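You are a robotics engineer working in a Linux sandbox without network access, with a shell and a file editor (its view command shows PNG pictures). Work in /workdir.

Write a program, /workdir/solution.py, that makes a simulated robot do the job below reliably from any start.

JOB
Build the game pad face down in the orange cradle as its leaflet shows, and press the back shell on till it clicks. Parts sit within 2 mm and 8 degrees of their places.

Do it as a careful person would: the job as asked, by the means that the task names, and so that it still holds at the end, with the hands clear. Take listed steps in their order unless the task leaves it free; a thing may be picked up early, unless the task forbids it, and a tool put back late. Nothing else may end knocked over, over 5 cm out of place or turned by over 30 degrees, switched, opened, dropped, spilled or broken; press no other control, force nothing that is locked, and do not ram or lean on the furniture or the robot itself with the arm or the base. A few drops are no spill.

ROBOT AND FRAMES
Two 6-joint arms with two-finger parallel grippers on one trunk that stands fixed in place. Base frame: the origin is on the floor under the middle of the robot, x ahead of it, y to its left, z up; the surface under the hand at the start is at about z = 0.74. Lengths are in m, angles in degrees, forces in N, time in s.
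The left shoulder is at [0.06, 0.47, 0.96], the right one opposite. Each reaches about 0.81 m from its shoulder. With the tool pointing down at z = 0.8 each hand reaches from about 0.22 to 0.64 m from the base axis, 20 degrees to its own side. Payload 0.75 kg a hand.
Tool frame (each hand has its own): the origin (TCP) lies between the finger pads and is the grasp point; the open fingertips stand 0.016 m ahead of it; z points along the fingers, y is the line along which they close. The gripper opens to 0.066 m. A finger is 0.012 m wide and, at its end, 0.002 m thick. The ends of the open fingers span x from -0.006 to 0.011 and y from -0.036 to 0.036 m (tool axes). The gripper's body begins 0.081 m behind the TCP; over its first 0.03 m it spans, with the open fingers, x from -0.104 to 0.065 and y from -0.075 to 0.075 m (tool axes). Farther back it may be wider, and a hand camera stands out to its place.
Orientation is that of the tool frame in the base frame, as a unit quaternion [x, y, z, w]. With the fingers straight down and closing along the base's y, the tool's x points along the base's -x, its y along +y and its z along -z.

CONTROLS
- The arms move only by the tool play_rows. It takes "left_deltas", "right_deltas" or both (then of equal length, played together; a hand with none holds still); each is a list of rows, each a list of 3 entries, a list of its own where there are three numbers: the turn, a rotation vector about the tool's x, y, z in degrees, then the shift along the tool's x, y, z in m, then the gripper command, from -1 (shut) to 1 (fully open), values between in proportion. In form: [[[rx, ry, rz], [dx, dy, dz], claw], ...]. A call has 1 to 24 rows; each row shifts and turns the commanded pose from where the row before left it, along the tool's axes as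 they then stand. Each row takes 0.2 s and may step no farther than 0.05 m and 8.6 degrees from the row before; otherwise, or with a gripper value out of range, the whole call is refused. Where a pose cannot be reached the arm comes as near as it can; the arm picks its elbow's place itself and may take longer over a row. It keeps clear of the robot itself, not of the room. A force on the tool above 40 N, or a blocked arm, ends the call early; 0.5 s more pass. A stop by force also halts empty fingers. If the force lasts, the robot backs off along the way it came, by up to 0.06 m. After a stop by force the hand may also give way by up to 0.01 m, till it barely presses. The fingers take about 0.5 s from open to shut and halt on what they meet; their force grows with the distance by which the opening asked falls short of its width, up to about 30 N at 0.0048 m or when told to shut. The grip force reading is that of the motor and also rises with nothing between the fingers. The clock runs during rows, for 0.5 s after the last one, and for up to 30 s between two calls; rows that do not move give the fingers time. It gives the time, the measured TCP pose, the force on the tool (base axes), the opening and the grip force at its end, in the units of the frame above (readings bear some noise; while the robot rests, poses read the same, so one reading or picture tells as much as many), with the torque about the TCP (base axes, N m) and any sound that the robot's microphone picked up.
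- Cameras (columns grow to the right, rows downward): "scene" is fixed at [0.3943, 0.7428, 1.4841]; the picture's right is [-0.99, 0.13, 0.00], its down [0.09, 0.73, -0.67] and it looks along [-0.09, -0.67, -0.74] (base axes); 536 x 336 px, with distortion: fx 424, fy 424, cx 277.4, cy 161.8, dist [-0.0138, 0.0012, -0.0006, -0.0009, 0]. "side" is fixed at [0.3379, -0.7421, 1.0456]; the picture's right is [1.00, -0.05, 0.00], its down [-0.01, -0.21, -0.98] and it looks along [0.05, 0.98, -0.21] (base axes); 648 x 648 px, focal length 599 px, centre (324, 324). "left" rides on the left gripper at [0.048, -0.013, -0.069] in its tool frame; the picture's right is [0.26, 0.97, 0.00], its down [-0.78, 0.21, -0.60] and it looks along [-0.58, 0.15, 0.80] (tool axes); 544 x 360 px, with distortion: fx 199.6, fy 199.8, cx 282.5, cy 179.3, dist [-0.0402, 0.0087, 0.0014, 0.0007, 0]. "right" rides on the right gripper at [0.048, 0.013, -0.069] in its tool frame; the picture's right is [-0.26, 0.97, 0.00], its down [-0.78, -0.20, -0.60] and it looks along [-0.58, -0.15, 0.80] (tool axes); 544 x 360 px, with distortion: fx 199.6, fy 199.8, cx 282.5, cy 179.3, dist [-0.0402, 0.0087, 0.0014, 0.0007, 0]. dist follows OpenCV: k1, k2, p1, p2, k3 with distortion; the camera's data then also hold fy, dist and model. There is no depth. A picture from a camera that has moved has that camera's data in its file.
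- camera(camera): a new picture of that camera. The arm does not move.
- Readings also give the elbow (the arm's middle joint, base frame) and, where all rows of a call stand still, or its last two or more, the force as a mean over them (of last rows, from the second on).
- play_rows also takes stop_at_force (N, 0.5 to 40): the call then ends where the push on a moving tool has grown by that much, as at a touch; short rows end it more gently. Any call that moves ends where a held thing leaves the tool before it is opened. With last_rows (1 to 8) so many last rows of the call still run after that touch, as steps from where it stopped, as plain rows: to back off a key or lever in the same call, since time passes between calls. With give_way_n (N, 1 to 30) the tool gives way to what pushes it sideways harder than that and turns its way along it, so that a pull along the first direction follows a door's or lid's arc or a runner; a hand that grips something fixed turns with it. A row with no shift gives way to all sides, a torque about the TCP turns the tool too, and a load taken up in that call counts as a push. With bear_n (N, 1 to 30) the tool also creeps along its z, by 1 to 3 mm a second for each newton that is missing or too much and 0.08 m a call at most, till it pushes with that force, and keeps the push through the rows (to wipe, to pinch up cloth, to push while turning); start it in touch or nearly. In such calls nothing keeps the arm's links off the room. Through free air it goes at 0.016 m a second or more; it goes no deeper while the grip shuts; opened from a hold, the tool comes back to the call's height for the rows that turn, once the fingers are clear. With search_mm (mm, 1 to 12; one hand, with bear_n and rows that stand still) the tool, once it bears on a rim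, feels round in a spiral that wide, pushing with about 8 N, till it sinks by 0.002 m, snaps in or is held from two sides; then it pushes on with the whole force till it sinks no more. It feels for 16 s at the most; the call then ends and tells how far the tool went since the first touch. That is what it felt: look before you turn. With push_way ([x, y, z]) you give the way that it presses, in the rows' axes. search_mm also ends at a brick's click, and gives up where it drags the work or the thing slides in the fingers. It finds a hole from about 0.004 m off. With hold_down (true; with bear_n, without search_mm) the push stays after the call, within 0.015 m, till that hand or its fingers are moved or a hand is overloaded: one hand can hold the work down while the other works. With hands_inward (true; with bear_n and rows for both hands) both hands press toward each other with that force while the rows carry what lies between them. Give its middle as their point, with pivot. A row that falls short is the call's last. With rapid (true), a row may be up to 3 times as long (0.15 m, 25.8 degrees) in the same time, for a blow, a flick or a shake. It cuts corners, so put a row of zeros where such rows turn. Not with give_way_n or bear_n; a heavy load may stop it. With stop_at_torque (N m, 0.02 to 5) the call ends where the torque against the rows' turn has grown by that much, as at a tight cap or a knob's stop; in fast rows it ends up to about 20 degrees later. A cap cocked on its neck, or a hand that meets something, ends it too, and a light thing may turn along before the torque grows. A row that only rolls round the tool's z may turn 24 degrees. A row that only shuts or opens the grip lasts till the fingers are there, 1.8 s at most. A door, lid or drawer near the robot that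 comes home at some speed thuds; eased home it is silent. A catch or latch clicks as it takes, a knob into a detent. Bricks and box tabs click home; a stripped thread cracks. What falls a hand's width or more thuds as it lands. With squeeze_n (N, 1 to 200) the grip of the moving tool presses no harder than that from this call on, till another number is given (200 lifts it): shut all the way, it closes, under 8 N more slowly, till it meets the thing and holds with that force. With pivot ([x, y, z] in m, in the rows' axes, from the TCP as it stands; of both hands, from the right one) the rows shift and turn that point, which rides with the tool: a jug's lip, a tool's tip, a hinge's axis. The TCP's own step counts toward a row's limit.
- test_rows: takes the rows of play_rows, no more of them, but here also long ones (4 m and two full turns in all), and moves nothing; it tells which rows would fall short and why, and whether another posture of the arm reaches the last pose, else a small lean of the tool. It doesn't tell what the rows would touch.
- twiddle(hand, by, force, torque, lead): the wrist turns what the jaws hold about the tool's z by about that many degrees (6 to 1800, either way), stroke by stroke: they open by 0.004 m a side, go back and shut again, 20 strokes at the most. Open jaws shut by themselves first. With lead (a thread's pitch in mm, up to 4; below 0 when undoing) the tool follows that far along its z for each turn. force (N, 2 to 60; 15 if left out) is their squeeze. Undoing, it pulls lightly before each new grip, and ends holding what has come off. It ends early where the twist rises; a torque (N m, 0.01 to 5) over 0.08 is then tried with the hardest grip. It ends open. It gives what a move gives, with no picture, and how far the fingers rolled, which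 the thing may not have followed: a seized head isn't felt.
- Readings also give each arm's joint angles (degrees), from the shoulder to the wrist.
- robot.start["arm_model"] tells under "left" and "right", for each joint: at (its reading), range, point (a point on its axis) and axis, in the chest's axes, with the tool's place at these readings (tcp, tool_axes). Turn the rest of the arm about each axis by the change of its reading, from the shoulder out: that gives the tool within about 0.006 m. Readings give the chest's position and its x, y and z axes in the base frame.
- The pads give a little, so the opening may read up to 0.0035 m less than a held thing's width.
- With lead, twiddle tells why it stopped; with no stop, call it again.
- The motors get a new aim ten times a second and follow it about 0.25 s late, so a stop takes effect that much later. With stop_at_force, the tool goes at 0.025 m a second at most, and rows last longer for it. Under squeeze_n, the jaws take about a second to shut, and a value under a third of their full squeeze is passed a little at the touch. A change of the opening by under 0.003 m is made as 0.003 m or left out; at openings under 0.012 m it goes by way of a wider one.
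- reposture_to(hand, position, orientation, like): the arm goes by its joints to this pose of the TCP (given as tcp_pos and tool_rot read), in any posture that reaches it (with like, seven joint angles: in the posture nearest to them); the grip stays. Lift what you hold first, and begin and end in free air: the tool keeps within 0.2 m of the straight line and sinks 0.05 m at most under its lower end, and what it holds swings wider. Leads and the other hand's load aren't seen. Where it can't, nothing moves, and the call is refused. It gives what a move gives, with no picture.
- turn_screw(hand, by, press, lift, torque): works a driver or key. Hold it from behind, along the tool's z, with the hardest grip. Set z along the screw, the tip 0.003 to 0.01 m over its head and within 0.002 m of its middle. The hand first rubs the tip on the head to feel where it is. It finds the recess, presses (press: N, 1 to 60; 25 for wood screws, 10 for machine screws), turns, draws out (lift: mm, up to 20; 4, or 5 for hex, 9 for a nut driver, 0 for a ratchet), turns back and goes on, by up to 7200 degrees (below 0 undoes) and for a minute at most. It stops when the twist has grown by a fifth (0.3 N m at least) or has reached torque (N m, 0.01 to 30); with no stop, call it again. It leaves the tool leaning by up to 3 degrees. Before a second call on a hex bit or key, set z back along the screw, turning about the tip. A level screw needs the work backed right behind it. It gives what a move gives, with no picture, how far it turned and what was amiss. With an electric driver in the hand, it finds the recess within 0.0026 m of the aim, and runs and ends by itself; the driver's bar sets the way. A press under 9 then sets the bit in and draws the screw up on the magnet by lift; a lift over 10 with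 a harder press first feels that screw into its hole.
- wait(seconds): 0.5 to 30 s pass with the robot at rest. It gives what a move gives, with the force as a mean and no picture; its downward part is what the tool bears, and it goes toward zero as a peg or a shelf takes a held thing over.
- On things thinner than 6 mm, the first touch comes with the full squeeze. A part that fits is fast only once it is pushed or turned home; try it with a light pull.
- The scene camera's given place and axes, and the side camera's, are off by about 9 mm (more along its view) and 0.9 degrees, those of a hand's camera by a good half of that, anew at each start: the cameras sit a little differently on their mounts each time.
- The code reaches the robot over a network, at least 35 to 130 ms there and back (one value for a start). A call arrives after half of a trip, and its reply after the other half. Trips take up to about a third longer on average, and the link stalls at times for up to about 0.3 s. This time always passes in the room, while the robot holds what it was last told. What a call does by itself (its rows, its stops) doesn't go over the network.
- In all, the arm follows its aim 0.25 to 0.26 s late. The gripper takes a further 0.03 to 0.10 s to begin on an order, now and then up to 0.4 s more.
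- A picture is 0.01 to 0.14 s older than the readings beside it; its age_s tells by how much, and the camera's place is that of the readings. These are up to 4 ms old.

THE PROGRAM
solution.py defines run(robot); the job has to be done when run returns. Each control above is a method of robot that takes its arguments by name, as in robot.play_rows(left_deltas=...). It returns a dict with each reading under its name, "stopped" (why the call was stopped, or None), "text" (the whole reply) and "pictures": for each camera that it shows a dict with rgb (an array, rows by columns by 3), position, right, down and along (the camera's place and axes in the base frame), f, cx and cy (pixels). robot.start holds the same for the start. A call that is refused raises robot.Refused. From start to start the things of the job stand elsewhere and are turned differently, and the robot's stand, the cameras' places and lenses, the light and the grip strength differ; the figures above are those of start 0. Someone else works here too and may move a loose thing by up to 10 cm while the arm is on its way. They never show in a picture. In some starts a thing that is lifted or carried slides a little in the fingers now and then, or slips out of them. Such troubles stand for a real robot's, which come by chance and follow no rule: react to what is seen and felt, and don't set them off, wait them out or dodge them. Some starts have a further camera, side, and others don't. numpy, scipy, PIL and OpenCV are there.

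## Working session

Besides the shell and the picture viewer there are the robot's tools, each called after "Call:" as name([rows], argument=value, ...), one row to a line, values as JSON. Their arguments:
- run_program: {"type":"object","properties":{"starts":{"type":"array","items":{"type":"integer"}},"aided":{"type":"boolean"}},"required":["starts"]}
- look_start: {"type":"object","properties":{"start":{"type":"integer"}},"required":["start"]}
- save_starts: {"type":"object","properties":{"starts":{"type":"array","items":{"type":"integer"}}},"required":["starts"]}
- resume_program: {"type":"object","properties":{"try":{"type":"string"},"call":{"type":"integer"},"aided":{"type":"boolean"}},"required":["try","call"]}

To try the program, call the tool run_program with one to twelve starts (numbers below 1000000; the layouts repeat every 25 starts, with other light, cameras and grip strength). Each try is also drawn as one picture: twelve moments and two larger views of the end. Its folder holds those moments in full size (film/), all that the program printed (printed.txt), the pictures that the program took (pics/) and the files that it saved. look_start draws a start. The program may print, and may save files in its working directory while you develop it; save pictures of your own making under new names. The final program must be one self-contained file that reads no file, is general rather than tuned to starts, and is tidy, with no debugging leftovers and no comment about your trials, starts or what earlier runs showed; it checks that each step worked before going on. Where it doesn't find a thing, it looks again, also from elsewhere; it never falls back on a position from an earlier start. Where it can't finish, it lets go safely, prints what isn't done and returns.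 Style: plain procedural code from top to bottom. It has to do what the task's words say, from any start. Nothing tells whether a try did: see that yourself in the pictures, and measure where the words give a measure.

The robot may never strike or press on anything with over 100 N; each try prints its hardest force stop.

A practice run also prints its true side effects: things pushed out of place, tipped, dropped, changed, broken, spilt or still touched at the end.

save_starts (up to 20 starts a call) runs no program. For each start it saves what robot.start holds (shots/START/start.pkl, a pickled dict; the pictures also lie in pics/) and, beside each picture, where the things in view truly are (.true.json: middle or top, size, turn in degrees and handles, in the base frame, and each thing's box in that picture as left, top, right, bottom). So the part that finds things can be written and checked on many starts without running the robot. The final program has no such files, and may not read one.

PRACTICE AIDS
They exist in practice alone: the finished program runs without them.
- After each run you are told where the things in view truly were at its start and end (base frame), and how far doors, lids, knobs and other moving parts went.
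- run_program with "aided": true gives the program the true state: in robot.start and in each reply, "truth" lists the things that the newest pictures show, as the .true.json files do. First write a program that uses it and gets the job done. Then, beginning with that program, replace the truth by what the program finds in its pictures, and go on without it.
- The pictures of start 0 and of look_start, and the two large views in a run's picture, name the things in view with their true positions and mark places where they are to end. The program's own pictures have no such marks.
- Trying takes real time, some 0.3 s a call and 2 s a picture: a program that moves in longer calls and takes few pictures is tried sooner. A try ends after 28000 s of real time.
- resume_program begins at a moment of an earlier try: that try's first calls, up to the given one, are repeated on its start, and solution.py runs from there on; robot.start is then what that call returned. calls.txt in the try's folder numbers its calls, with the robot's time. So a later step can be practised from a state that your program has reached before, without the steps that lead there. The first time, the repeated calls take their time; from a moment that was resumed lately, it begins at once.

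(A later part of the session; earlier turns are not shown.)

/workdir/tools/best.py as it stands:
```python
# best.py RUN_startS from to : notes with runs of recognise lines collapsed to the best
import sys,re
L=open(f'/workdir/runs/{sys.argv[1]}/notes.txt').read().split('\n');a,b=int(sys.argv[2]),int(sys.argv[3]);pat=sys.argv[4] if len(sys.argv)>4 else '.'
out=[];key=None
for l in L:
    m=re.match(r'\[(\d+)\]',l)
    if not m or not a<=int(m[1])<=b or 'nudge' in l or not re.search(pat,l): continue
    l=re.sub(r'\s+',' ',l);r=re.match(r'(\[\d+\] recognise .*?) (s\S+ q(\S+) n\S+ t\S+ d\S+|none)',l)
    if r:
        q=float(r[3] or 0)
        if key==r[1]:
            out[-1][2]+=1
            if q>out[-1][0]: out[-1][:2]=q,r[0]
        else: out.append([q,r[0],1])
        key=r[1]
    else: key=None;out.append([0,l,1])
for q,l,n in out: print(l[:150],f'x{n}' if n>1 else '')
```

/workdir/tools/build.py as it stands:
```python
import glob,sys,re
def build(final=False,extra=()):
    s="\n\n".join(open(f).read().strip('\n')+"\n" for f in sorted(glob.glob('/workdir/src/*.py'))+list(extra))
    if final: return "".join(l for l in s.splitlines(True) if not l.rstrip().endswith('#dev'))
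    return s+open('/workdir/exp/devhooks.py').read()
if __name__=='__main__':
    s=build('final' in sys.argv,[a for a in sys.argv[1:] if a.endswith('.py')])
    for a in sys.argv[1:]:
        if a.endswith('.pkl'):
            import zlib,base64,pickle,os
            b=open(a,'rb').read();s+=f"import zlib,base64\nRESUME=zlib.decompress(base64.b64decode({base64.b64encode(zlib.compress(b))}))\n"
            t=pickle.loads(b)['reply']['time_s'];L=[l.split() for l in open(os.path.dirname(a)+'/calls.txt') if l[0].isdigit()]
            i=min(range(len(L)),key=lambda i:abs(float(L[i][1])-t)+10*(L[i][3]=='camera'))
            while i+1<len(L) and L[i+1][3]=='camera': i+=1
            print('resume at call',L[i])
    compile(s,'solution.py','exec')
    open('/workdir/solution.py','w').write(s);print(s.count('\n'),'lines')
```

```bash
cd /workdir && export OMP_NUM_THREADS=1 OPENBLAS_NUM_THREADS=1; python tools/best.py 028_start312 355 385 | cut -c1-260; cat exp/devhooks.py | head -120
```

```text
[357] track front shell s0.97 q0.70 n893 t0.01 d0.17 [-0.51 -0.04 -0.13 -0.69 -0.56 0.22] 
[357] track first menu key none 
[357] track second menu key none 
[357] track direction key none 
[357] track orange button none 
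[357] track teal button none 
[357] track white button none 
[357] track purple button none 
[357] track menu contact pad s0.94 q0.75 n232 t0.00 d0.16 [-0. 0.09 -0.1 0.12 -0.54 0.65] 
[357] track direction contact pad s0.96 q0.64 n299 t0.01 d0.16 [ 0.37 0.12 0.19 -0.16 -0.75 0.88] 
[357] track button contact pad s0.96 q0.64 n243 t0.00 d0.16 [ 1.03 0.1 -0.03 0.32 -0.43 0.41] 
[357] REVIEW True [] 
[357] ===== circuit board t 507.00 
[357] plan circuit board left (0, 11, 7, 0, 13.8) lean -19 tilt 14 cost 1.01 spot None q [-57. 56. 61. -26. 57. 45.] 
[360] recognise circuit board s0.77 q0.30 n391 t0.00 d0.12 x5
[360] plan circuit board left (0, 11, 7, 0, 13.8) lean -19 tilt 14 cost 0.70 spot None q [-57. 55. 61. -27. 57. 46.] 
[362] track circuit board s0.67 q0.27 n409 t0.00 d0.10 [ 0.51 0.27 -0.07 -0.31 0.03 -0.02] 
[364] closed 13.00 of 13.80 force 19.30 [-4.0, 5.9, 2.0] 
[366] track circuit board s0.65 q0.16 n319 t0.00 d0.09 [-1.03 0.2 -0.11 -0.04 -0.12 0.5 ] 
[368] track front shell s0.86 q0.75 n396 t0.02 d0.13 [ 0.01 0.43 0.25 -13.83 0.82 -1.34] 
[368] track front shell s0.88 q0.76 n402 t0.02 d0.13 [ 0.15 -1.01 -0.75 -14.69 0.52 -0.91] 
[368] track circuit board s0.66 q0.32 n331 t0.00 d0.09 [-0.88 -0.16 0.04 -0.05 0.07 -0.25] 
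[371] track front shell s0.94 q0.28 n161 t0.01 d0.11 [-0.06 -0.08 0.18 -0.15 -0.48 0.9 ] 
[371] track circuit board s0.64 q0.22 n292 t0.00 d0.08 [-0.68 0.28 -0.02 -0.44 0.04 0.56] 
[373] at gate [-0.04 -0.09 -0.1 -0.19 -0.86 9.89] TRUE [462, 46, 782] y-90 t1 
[374] lower [-0.05 0.08 -0.02 -0.67 -0.27 6.48] [-5.8, 3.6, 3.1] 
[375] rub [-0.35 0.39 -0.24 -3.19 -2.6 4.65] [1.8, -2.3, -1.5] 
[376] lower [-0.03 -0.04 0.38 -0.41 0.35 4.29] [-4.8, 4.7, 3.3] 
[377] rub [ 0.14 -0.22 0.21 -1.85 -1.56 4.69] [4.0, -4.3, -0.8] 
[378] rub [-0.11 0.03 0.36 -2.24 -0.91 4.03] [-4.9, 4.1, 2.7] 
[379] rub [ 0.22 -0.03 -0.16 -0.98 1.03 3.96] [-3.9, 3.8, 3.1] 
[380] rub [-0.18 -0.04 0.36 0.03 1.44 3.04] [-4.2, 3.8, 2.9] 
[381] lower [-0.1 -0.13 0.37 0.37 1.85 2.82] [2.8, -1.9, 4.6] 


import pickle as _pickle, time as _time, os as _os, traceback as _tb
np.set_printoptions(precision=2, suppress=True, linewidth=200)
DEV = SimpleNamespace(calls=[], notes=[], leads=[], fits=[], replay=False, hook=None, job=None)
_U = np.array([57.296] * 3 + [1e3] * 3)
def note(*a):
    s = f"[{len(DEV.calls)}] " + " ".join(f"{x:.2f}" if isinstance(x, (float, np.floating)) else str(x) for x in a)
    DEV.notes.append(s)
def note_fit(what, job, view, part, fit, pose):
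    if DEV.hook: DEV.hook(what, job, view, part, fit, pose)
    if fit is None: return note("  " + what, part.name, "none")
    note("  " + what, part.name, f"s{fit.share:.2f} q{fit.quality:.2f} n{fit.count} t{fit.tint:.2f} d{norm(fit.pose[:3, 3]):.2f}", to_twist(inverse(pose) @ fit.pose) * _U)
    DEV.fits.append(dict(call=len(DEV.calls), what=what, name=part.name, hand=view.arm.hand, q=view.arm.q, eye=view.arm.eye, held=getattr(load_of(job, view.arm), 'name', None), fit=vars(fit), prior=pose, opening=view.arm.opening, gains=view.arm.gains, world=world_in(view), others={p.name: where(p) for p in job.parts if p.pose is not None}))
def note_lead(arm, step, miss):
    DEV.leads.append((arm.hand, arm.q, joints_for(arm.hand, arm.command), step, miss, len(DEV.calls)))
RESUME = None
def _truth(part):
    n = {'circuit board': 'pad circuit board'}.get(part.name, 'menu key' if 'menu key' in part.name else 'pad button' if part.name.endswith('button') else part.name)
    T = [t for t in (DEV.calls[-1][2].get('truth') or []) if t['name'] == n] if DEV.calls and not isinstance(DEV.calls[-1][2], str) else []
    return min(T, key=lambda t: norm(t['centre'] - where(part)[:3, 3])) if T and part.pose is not None else None
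def truth_of(part):
    t = _truth(part)
    return f"TRUE {[round(x * 1e3) for x in t['centre']]} y{t['yaw']:.0f} t{t['tilt']}" if t else ""
def true_done(part):
    t = _truth(part)
    return bool(t) and t['foot_top_z'][0] < .7535 + (part.seat[2, 3] if part.kind != 'shell' else 0) and t['tilt'] < 8 and t['foot_top_z'][0] > .745
def checkpoint(job, part):
    note("=====", part.name, "t", job.reply["time_s"])
    if not DEV.replay:
        d = dict(vars(job)); d.pop("robot"); d["reply"] = dict(job.reply); d["bare"] = np.packbits(job.bare)
        _pickle.dump(d, open(f"ck_{job.parts.index(part) if 0 else [p.name for p in job.parts].index(part.name)}.pkl", "wb"))
def resumed(robot):
    if RESUME is None: return None
    d = _pickle.loads(RESUME); d["bare"] = np.unpackbits(d["bare"]).reshape(MAP_SIZE) > 0
    DEV.job = SimpleNamespace(robot=robot, **d)
    for p, n in zip(DEV.job.parts, make_parts()):
        for k, v in vars(n).items():
            if k in KINDS[n.kind] or k == "grips" or not hasattr(p, k) or k == "mesh" and p.kind != "shell": setattr(p, k, v)
        if not hasattr(p.mesh, "light"): p.mesh.light = 1.0
    if not hasattr(DEV.job, "riders"): DEV.job.riders = []
    return DEV.job
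_begin, _look_round = begin, look_round
def begin(robot):
    DEV.job = resumed(robot) or _begin(robot)
    return DEV.job
def look_round(job):
    return RESUME is not None or _look_round(job)
class _Rec:
    def __init__(s, robot): s.r = robot; s.start = robot.start; s.Refused = robot.Refused
    def __getattr__(s, name):
        def f(**kw):
            try: r = getattr(s.r, name)(**kw)
            except s.r.Refused as e:
                DEV.calls.append((name, kw, str(e))); note("REFUSED", name, e); raise
            c = dict(r)
            if c.get('pictures'): c['pictures'] = {k: {**p, 'rgb': cv2.imencode('.png', p['rgb'])[1]} for k, p in c['pictures'].items()}
            DEV.calls.append((name, kw, c))
            odd = [l for l in r.get('text', '').split('\n') if name != 'camera' and 'every row' not in l and not l.startswith(('time_s', 'left', 'right', 'chest', 'stops so far'))]
            if odd: note("TEXT", name, " | ".join(odd)[:300])
            return r
        return f
_run = run
def run(robot):
    t = _time.time(); c = _time.process_time()
    try: _run(_Rec(robot))
    except Exception:
        note(_tb.format_exc()); raise
    finally:
        if not DEV.replay:
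            note("real", _time.time() - t, "cpu", _time.process_time() - c)
            open('notes.txt', 'w').write("\n".join(DEV.notes) + "\n")
            _pickle.dump(dict(start=dict(robot.start), calls=DEV.calls, leads=DEV.leads, fits=DEV.fits, resume=RESUME), open('log.pkl', 'wb'))
```

```bash
cd /workdir && cat src/d_vision.py
```

```text
# ---------------------------------------------------------------- drawing the model as a camera would see it

FINE = 2
FINGERS = -2
MAT = -1


def make_view(picture):
    """The picture without lens distortion, at FINE times its size."""
    rows, columns = picture["rgb"].shape[:2]
    lens = np.array([[picture["f"], 0, picture["cx"]], [0, picture.get("fy", picture["f"]), picture["cy"]], [0, 0, 1]])
    focal, centre = picture["f"] * FINE, np.array([picture["cx"], picture["cy"]]) * FINE
    ideal = np.array([[focal, 0, centre[0]], [0, focal, centre[1]], [0, 0, 1]])
    maps = cv2.initUndistortRectifyMap(lens, np.array(picture.get("dist", np.zeros(5)), float), None, ideal,
                                       (columns * FINE, rows * FINE), cv2.CV_32FC1)
    image = cv2.remap(picture["rgb"].astype(np.float32), *maps, cv2.INTER_CUBIC, borderMode=cv2.BORDER_REPLICATE)
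    return SimpleNamespace(image=image, focal=focal, centre=centre, size=np.array(image.shape[1::-1]))


def project(view, points):
    return points[..., :2] / np.maximum(points[..., 2:], 0.002) * view.focal + view.centre


def rays(view, pixels):
    return np.concatenate([(pixels - view.centre) / view.focal, np.ones(np.shape(pixels)[:-1] + (1,))], axis=-1)


def counted(first, counts):
    """Which run each entry belongs to, and its value, for runs first, first + 1, ... of these lengths."""
    run = np.repeat(np.arange(len(counts)), counts)
    return run, np.arange(len(run)) + np.repeat(first - np.cumsum(counts) + counts, counts)


def render(view, bodies, corner, size, zoom=1.0):
    """Rasterise (owner, mesh, pose in the camera) bodies: the face and 1 / depth at each pixel of a window."""
    width, height = int(size[0] * zoom), int(size[1] * zoom)
    lens = SimpleNamespace(focal=view.focal * zoom, centre=(view.centre - corner + 0.5) * zoom - 0.5)
    nearest = np.zeros(width * height, np.int64)
    owners, paints, normals = [[MAT]], [[0]], [np.zeros((1, 3))]
    for owner, mesh, pose in bodies:
        normal = mesh.normal @ pose[:3, :3].T
        offset = np.sum(normal * apply(pose, mesh.middle), axis=1)
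        facing = offset[mesh.face] < -1e-6
        a, b, face = apply(pose, mesh.start[facing]), apply(pose, mesh.end[facing]), mesh.face[facing]
        cut = (a[:, 2] < 0.002) != (b[:, 2] < 0.002)
        knee = a[cut] + (b[cut] - a[cut]) * (0.002 - a[cut, 2:]) / (b[cut, 2:] - a[cut, 2:])
        a, b = project(lens, np.vstack([a[~cut], a[cut], knee])), project(lens, np.vstack([b[~cut], knee, b[cut]]))
        face = np.r_[face[~cut], face[cut], face[cut]]
        ends = np.clip(np.ceil(np.sort(np.c_[a[:, 1], b[:, 1]])), 0, height).astype(int)
        edge, row = counted(ends[:, 0], ends[:, 1] - ends[:, 0])
        x = a[edge, 0] + (row - a[edge, 1]) * (b - a)[edge, 0] / (b - a)[edge, 1]
        order = np.lexsort((x, row, face[edge]))
        x = np.clip(np.ceil(x[order]), 0, width).astype(int).reshape(-1, 2)
        row, face = row[order[::2]], face[edge[order[::2]]]
        plane = normal[face] / offset[face, None] * 1e7
        near = np.sum(plane * rays(lens, np.c_[x[:, 0], row]), axis=1).astype(np.int64) << 16
        slope = (plane[:, 0] / lens.focal).astype(np.int64) << 16
        span, step = counted(0, x[:, 1] - x[:, 0])
        np.maximum.at(nearest, (row * width + x[:, 0])[span] + step,
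                      (near + face + sum(map(len, owners)))[span] + slope[span] * step)
        owners.append([owner] * len(normal))
        paints.append(mesh.paint)
        normals.append(normal * mesh.light)
    nearest = nearest.reshape(height, width)
    return SimpleNamespace(face=(nearest & 0xFFFF).astype(np.int32), near=(nearest >> 16).astype(np.float32) / 1e7,
                           owner=np.concatenate(owners), paint=np.concatenate(paints), normal=np.vstack(normals))


def shade(drawing, up):
    """Expected colour of each face under light from above."""
    level = np.where(drawing.owner == MAT, 1.0, drawing.normal @ up)
    return (np.array(list(PAINT.values()))[drawing.paint] * (0.6 + 0.4 * level[:, None])).astype(np.float32)


def sums_by(index, values, count):
    return np.stack([np.bincount(index, values[:, c], count) for c in range(values.shape[1])], axis=1)


def adapt_colours(drawing, colour, image, inner):
    """Face colours as the picture shows them at the inner pixels; thin faces follow others of their paint."""
    face = drawing.face[inner]
    seen, area = sums_by(face, image[inner], len(colour)), np.bincount(face, minlength=len(colour))[:, None]
    expected = colour * area
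    gain = (seen.sum() + 1) / (expected.sum() + 1)
    paint_gain = ((sums_by(drawing.paint, seen, len(PAINT)) + 500 * gain)
                  / (sums_by(drawing.paint, expected, len(PAINT)) + 500))
    return ((seen + 6 * colour * paint_gain[drawing.paint]) / (area + 6)).astype(np.float32)


def grow(mask, pixels):
    return cv2.dilate(mask.astype(np.uint8), np.ones((2 * pixels + 1,) * 2, np.uint8)) > 0


def slopes(image):
    return cv2.Sobel(image, cv2.CV_32F, 1, 0, scale=1 / 8), cv2.Sobel(image, cv2.CV_32F, 0, 1, scale=1 / 8)


def window_for(view, bodies, owner, margin):
    """Corner and size of the part of the picture round a body, or None if it is out of view."""
    points = np.vstack([apply(pose, mesh.start) for who, mesh, pose in bodies if who == owner])
    pixels = project(view, points)
    low = np.maximum(pixels.min(axis=0) - margin, 0).astype(int) // 4 * 4
    high = np.minimum(pixels.max(axis=0) + margin, view.size).astype(int) // 4 * 4
    return (low, high - low) if points[:, 2].max() > 0.02 and np.all(high - low >= 16) else None


def cut_out(view, corner, size):
    return view.image[corner[1]:corner[1] + size[1], corner[0]:corner[0] + size[0]]


# ---------------------------------------------------------------- matching the drawing to the picture

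CLOSE_SEARCH = ((10, True), (5, True))
WIDE_SEARCH = ((16, False), (8, True), (5, True))
PLAIN_EDGE = np.exp(-np.arange(-5, 6) ** 2 / 6).astype(np.float32)


def edge_field(image):
    """Colour gradients, saturated so that faint and strong edges count nearly alike."""
    field = np.dstack(slopes(cv2.GaussianBlur(image, (0, 0), 0.9)))
    return field / np.sqrt(np.sum(field ** 2, axis=2, keepdims=True) + 36)


def best_shift(view, bodies, owner, up, reach):
    """Slide the first body, level, over the picture by up to reach pixels: the best score and its pose there."""
    window, pose = window_for(view, bodies, owner, 8), bodies[0][2]
    if window is None:
        return 0.0, pose
    corner, size = window
    step = 4 if size.prod() > 60000 else 2
    reach = int(np.ceil(reach / step))
    drawing = render(view, bodies, corner, size, 2 / step)
    who = drawing.owner[drawing.face[::2, ::2]]
    drawn = edge_field(cv2.resize(shade(drawing, up)[drawing.face], None, fx=0.5, fy=0.5, interpolation=cv2.INTER_AREA))
    drawn *= (grow(who == owner, 1) & ~(grow(who == FINGERS, 2) & (owner != FINGERS)))[..., None]
    around = size + 2 * reach * step
    seen = cv2.getRectSubPix(view.image, tuple(map(int, around)), tuple(map(float, corner + (size - 1) / 2)))
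    seen = edge_field(cv2.resize(seen, tuple(map(int, around // step)), interpolation=cv2.INTER_AREA))
    score = sum(cv2.matchTemplate(seen[..., c:c + 3].copy(), drawn[..., c:c + 3].copy(), cv2.TM_CCORR) for c in (0, 3))
    pixels = (np.array(np.unravel_index(score.argmax(), score.shape))[::-1] - reach) * step
    edge = (who == owner) & (np.sum(drawn ** 2, axis=2) > 0.3)
    if not edge.any():
        return 0.0, pose
    middle = rays(view, corner + step * np.argwhere(edge).mean(axis=0)[::-1]) / drawing.near[::2, ::2][edge].mean()
    ray = rays(view, project(view, middle) + pixels)
    return float(score.max() / (np.sum(drawn ** 2) + 5)), shift(*ray * (up @ middle) / (up @ ray) - middle) @ pose


def profiles(image, pixels, normals, half):
    """Colour slopes across edges, averaged a little along them."""
    across = np.arange(-half - 1, half + 2)[None, :, None] * normals[:, None]
    total = 0
    for side in (-2, 0, 2):
        places = (pixels[:, None] + across + side * normals[:, None, ::-1] * (1, -1)).astype(np.float32)
        total = total + cv2.remap(image, places, None, cv2.INTER_LINEAR, borderMode=cv2.BORDER_REPLICATE)
    return (total[:, 2:] - total[:, :-2]) / 6


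def match_edges(view, bodies, owner, up, reach, adapt):
    """Points on the body's drawn edges, and how well the picture fits at each offset across them."""
    window = window_for(view, bodies, owner, 14)
    if window is None:
        return None
    corner, size = window
    drawing = render(view, bodies, corner, size)
    colour = shade(drawing, up)
    sharp = colour[drawing.face]
    jump = np.zeros(drawing.face.shape, bool)
    jump[:, 1:] |= cv2.transform(cv2.absdiff(sharp[:, 1:], sharp[:, :-1]), np.ones((1, 3))) > 18
    jump[1:] |= cv2.transform(cv2.absdiff(sharp[1:], sharp[:-1]), np.ones((1, 3))) > 18
    who = drawing.owner[drawing.face]
    vague = drawing.paint[drawing.face] == list(PAINT).index("vague")
    usable = jump & grow(who == owner, 1) & ~grow(vague | (who == FINGERS) & (owner != FINGERS), 6)
    row, column = np.nonzero(usable[8:-8, 8:-8])
    keep = np.unique(row // 3 * size[0] + column // 3, return_index=True)[1]
    keep = keep[np.linspace(0, len(keep) - 1, min(len(keep), 1200)).astype(int)]
    row, column = row[keep] + 8, column[keep] + 8
    beside = np.array([(0, 0), (0, -1), (-1, 0)])
    side = beside[drawing.near[row[:, None] + beside[:, 0], column[:, None] + beside[:, 1]].argmax(axis=1)]
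    row, column = row + side[:, 0], column + side[:, 1]
    own = who[row, column] == owner
    row, column = row[own], column[own]
    if len(row) < 12:
        return None
    inner = ~grow(jump, 2)
    adapted = adapt_colours(drawing, colour, cut_out(view, corner, size), inner)
    faces = drawing.face[inner & (who == owner)]
    tint = np.median(off_colour(adapted[faces], colour[faces])) if len(faces) else 0.0
    colour = adapted if adapt else colour
    if size.prod() < 50000:
        drawn = cv2.resize(colour[render(view, bodies, corner, size, 2).face], None, fx=0.5, fy=0.5,
                           interpolation=cv2.INTER_AREA)
    else:
        drawn = colour[drawing.face]
    dx, dy = slopes(cv2.GaussianBlur(sharp, (0, 0), 1.5))
    patch = np.mgrid[-2:3, -2:3].reshape(2, 1, -1)
    dx, dy = (d[row[:, None] + patch[0], column[:, None] + patch[1]] for d in (dx, dy))
    angle = 0.5 * np.arctan2(2 * np.sum(dx * dy, axis=(1, 2)), np.sum(dx * dx - dy * dy, axis=(1, 2)))
    normals, pixels = np.c_[np.cos(angle), np.sin(angle)], np.c_[column, row].astype(float)
    taper = np.hanning(13)[1:-1].astype(np.float32)
    model = profiles(cv2.GaussianBlur(drawn, (0, 0), 1.4), pixels, normals, 5)
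    seen = profiles(view.image, pixels + corner, normals, 5 + reach)
    seen = np.lib.stride_tricks.sliding_window_view(seen, len(taper), axis=1)
    shared = np.einsum("nsck,nkc->ns", seen, model * taper[:, None])
    seen_power = np.einsum("nsck,nsck,k->ns", seen, seen, taper)
    model_power = np.einsum("nkc,nkc,k->n", model, model, taper)[:, None]
    fit = shared / np.sqrt((seen_power + 0.08 * model_power + 15) * (model_power + 15))
    if adapt:
        step = np.einsum("nsck,k->nsc", seen, PLAIN_EDGE * taper) / np.sqrt(PLAIN_EDGE ** 2 @ taper)
        single = np.sum(np.einsum("nkc,k->nc", model, PLAIN_EDGE * taper) ** 2, axis=1)[:, None] + 15
        single = single > 0.85 * model_power * (PLAIN_EDGE ** 2 @ taper)
        fit = np.maximum(fit, 0.75 * single * np.linalg.norm(step, axis=2) / np.sqrt(seen_power + 20))
    points = rays(view, pixels + corner) / drawing.near[row, column, None]
    return SimpleNamespace(points=points, pixels=pixels + corner, normals=normals, fit=fit, tint=float(tint))


def off_colour(seen, painted):
    """How far colours are from their paint, allowing for shade and for glare."""
    seen, painted = ((colours + 8) / np.sum(colours + 8, axis=-1, keepdims=True) - 1 / 3 for colours in (seen, painted))
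    strength = np.sum(seen * painted, axis=-1, keepdims=True) / (np.sum(painted ** 2, axis=-1, keepdims=True) + 1e-9)
    return np.linalg.norm(seen - np.clip(strength, 0.4, 1.4) * painted, axis=-1)


def edge_offsets(edges, expected, spread):
    """For each edge point the best fitting offset near the expected one, and how well it fits."""
    reach = edges.fit.shape[1] // 2
    before, fit, after = edges.fit[:, :-2], edges.fit[:, 1:-1], edges.fit[:, 2:]
    offsets = np.arange(1 - reach, reach) + 0.5 * (after - before) / np.maximum(2 * fit - before - after, 1e-6)
    merit = np.where((fit >= before) & (fit > after), fit, 0) / (1 + ((offsets - expected[:, None]) / spread) ** 2 / 4)
    best = np.arange(len(fit)), merit.argmax(axis=1)
    return np.where(merit[best] > 0, offsets[best], 0), np.where(merit[best] > 0, fit[best], 0)


def edge_motion(view, edges, pose, local):
    """How far edge points have moved across their edges at this pose, and how that changes with the pose."""
    points = apply(pose, local)
    moved = np.sum((project(view, points) - edges.pixels) * edges.normals, axis=1)
    along = np.c_[edges.normals, -np.sum(edges.normals * points[:, :2], axis=1) / points[:, 2]]
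    along = (along * view.focal / points[:, 2:]) @ pose[:3, :3]
    return moved, np.c_[np.cross(local, along), along]


def fit_pose(view, bodies, owner, up, pose, prior, doubt, passes):
    """Refine a body's pose in the camera from the picture's edges, given a prior pose and its covariance."""
    stiffness, drawn_at = np.linalg.inv(doubt), next(p for who, _, p in bodies if who == owner)
    for reach, adapt in passes:
        moved = [(who, mesh, pose @ inverse(drawn_at) @ p if who == owner else p) for who, mesh, p in bodies]
        edges = match_edges(view, moved, owner, up, reach, adapt)
        if edges is None:
            return None
        local = apply(inverse(pose), edges.points)
        noise = 0.6 ** 2 * (1 + len(local) / 100)
        for spread in np.geomspace(reach / 2, 0.7, 8):
            expected, jacobian = edge_motion(view, edges, pose, local)
            offsets, fit = edge_offsets(edges, expected, spread)
            error = offsets - expected
            weight = np.clip(fit * 2 - 0.8, 0, 1) ** 2 / (1 + (error / spread / 1.5) ** 2) ** 2
            information = jacobian.T @ (jacobian * weight[:, None]) / noise
            pull = jacobian.T @ (weight * error) / noise
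            step = np.linalg.solve(information + stiffness, pull - stiffness @ to_twist(inverse(prior) @ pose))
            pose = pose @ from_twist(step)
    good = (fit > 0.55) & (np.abs(error) < 1.5)
    telling = (jacobian[:, 2:5] / (np.abs(local[:, :2]).max(), 1, 1) * edges.points[:, 2:] / view.focal) ** 2
    return SimpleNamespace(pose=pose, information=information, pull=pull - information @ step, share=good.mean(),
                           count=int(good.sum()), tint=edges.tint, quality=float(weight.mean()),
                           support=(good @ telling + 1) / (telling.sum(axis=0) + 1))
```

```bash
cd /workdir && export OMP_NUM_THREADS=1 OPENBLAS_NUM_THREADS=1; cat tools/see.py; cat tools/off.py; cat tools/jumps.py; python tools/see.py 028_start312 /tmp/a.png 2 760 368:front_shell 368:front_shell:p
```

```text
# see.py RUN out cols width item... ; item = call[:name[:mode]]  mode: r raw, p prior, f fit (default), add m<N> for margin
exec(open('/workdir/tools/off.py').read())
d,out,cols,w=sys.argv[1],sys.argv[2],int(sys.argv[3]),int(sys.argv[4])
L=pickle.load(open(glob.glob(f'/workdir/runs/{d}*/log.pkl')[0] if '_' not in d else f'/workdir/runs/{d}/log.pkl','rb'))
P={p.name:p for p in make_parts()};ims=[];lab=[]
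for it in sys.argv[5:]:
    a=it.split(':');c=int(a[0]);name=a[1].replace('_',' ') if len(a)>1 else '';mode=a[2] if len(a)>2 else 'f'
    while L['calls'][c-1][0]!='camera': c+=1
    pic=dict(next(iter(L['calls'][c-1][2]['pictures'].values())));pic['rgb']=cv2.imdecode(pic['rgb'],1);v=make_view(pic)
    F=[f for f in L['fits'] if f['call']==c and name and name in f['name']]
    gam=.5 if 'g' in mode else .7
    if not F: ims.append((255*(np.clip(v.image,0,255)/255)**gam).astype('u1')[:,:,::-1].copy());lab.append(str(c));continue
    f=max(F,key=lambda f:f['fit']['quality']) if 'p' not in mode else F[0]
    B=[(0,P[f['name']].mesh,f['prior'] if 'p' in mode else f['fit']['pose']),(FINGERS,finger_mesh(f['opening']),f['eye'])]+[(1,P[n].mesh,f['world']@T) for n,T in f['others'].items() if n!=f['name']]
    m=int(mode.split('m')[1]) if 'm' in mode else 24
    if 'r' in mode:
        cc,s=window_for(v,B,0,m);ims.append(cv2.resize((255*(np.clip(cut_out(v,cc,s),0,255)/255)**gam).astype('u1')[:,:,::-1],None,fx=3,fy=3,interpolation=cv2.INTER_CUBIC))
    else: ims.append(overlay(v,B,0,m,gam))
    lab.append(f"{c} {f['name'][:12]} s{f['fit']['share']:.2f}")
sheet(ims,out,cols,w,lab)
import sys,pickle,time,json,glob
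sys.path.insert(0,'/workdir/tools')
import build as _b, truth as _t
_src=_b.build();open('/tmp/sol.py','w').write(_src)
exec(compile(_src,'/tmp/sol.py','exec'))
DEV.replay=True
def overlay(view,bodies,owner=None,margin=20,gam=.7):
    c,s=window_for(view,bodies,owner,margin) if owner is not None else (np.zeros(2,int),view.size)
    z=4 if s.max()<150 else 2 if s.max()<400 else 1
    d=render(view,bodies,c,s,z);im=np.clip(cut_out(view,c,s),0,255)
    im=cv2.resize((255*(im/255)**gam).astype('u1'),None,fx=z,fy=z,interpolation=cv2.INTER_CUBIC)
    n=d.normal[d.face];pa=d.paint[d.face];e=np.zeros(d.face.shape,bool)
    e[1:]|=(np.abs(n[1:]-n[:-1]).sum(2)>.62)|(pa[1:]!=pa[:-1])|(np.abs(d.near[1:]-d.near[:-1])>.3);e[:,1:]|=(np.abs(n[:,1:]-n[:,:-1]).sum(2)>.62)|(pa[:,1:]!=pa[:,:-1])|(np.abs(d.near[:,1:]-d.near[:,:-1])>.3)
    im[e]=im[e]*.45+np.array([255,0,0])*.55
    return im[:,:,::-1].copy()
def sheet(ims,out,cols,w,labels=None):
    h=int(w*np.median([i.shape[0]/i.shape[1] for i in ims]));o=[]
    for n,i in enumerate(ims):
        k=min(w/i.shape[1],h/i.shape[0]);i=cv2.resize(i,None,fx=k,fy=k,interpolation=cv2.INTER_AREA if k<1 else cv2.INTER_LINEAR)[:h,:w]
        o.append(np.pad(i,((0,h-i.shape[0]),(0,w-i.shape[1]),(0,0))))
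        if labels: cv2.putText(o[-1],str(labels[n]),(2,12),0,.42,(0,255,255),1)
    while len(o)%cols:o.append(o[0]*0)
    cv2.imwrite(out,np.vstack([np.hstack(o[i:i+cols]) for i in range(0,len(o),cols)]))
class Stop(BaseException): pass
class Replay:
    class Refused(Exception): pass
    def __init__(s,d,upto=10**9):
        s.L=pickle.load(open(glob.glob(f'/workdir/runs/{d}*/log.pkl')[0] if '_' not in d else f'/workdir/runs/{d}/log.pkl','rb'));s.start=s.L['start'];s.i=0;s.upto=upto
        globals()['RESUME']=s.L.get('resume')
        DEV.calls.clear();DEV.notes.clear();DEV.fits.clear();DEV.leads.clear()
    def __getattr__(s,name):
        def f(**kw):
            if s.i>=min(s.upto,len(s.L['calls'])): raise Stop('end')
            n,k,r=s.L['calls'][s.i];s.i+=1
            if n!=name: raise Stop(f'diverged at {s.i}: {n} vs {name}')
            if isinstance(r,str): raise s.Refused(r)
            r=dict(r)
            if r.get('pictures'): r['pictures']={k:{**p,'rgb':cv2.imdecode(p['rgb'],1)} for k,p in r['pictures'].items()}
            return r
        return f
def replay(d,upto=10**9):
    try: run(Replay(d,upto))
    except Stop as e:
        if 'end' not in str(e): print(e)
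    return DEV.job
import sys,pickle,glob,numpy as np
for f in sorted(sum([glob.glob(f'/workdir/runs/{r}_*/log.pkl') for r in sys.argv[1:]],[])):
    L=pickle.load(open(f,'rb'));prev=None;out=[]
    for i,(n,k,r) in enumerate(L['calls'],1):
        if isinstance(r,str) or not r.get('truth'): continue
        T=[t for t in r['truth'] if t['name'] in('pad button','menu key','direction key')]
        if prev and len(T)==len(prev)==7:
            for a,b in zip(prev,T):
                if abs(a['centre'][2]-.755)<.0007 and a['tilt']<3 and np.linalg.norm(np.subtract(a['centre'],b['centre']))>.0022 and any(t['name']=='front shell' and abs(t['centre'][0]-a['centre'][0])<.015 and abs(t['centre'][1]-a['centre'][1])<.06 for t in r['truth']):
                    out.append((i,a['name'],(np.subtract(b['centre'],a['centre'])*1e3).round().tolist(),b['tilt']))
        prev=T
    if out: print(f.split('/')[3],out)
```

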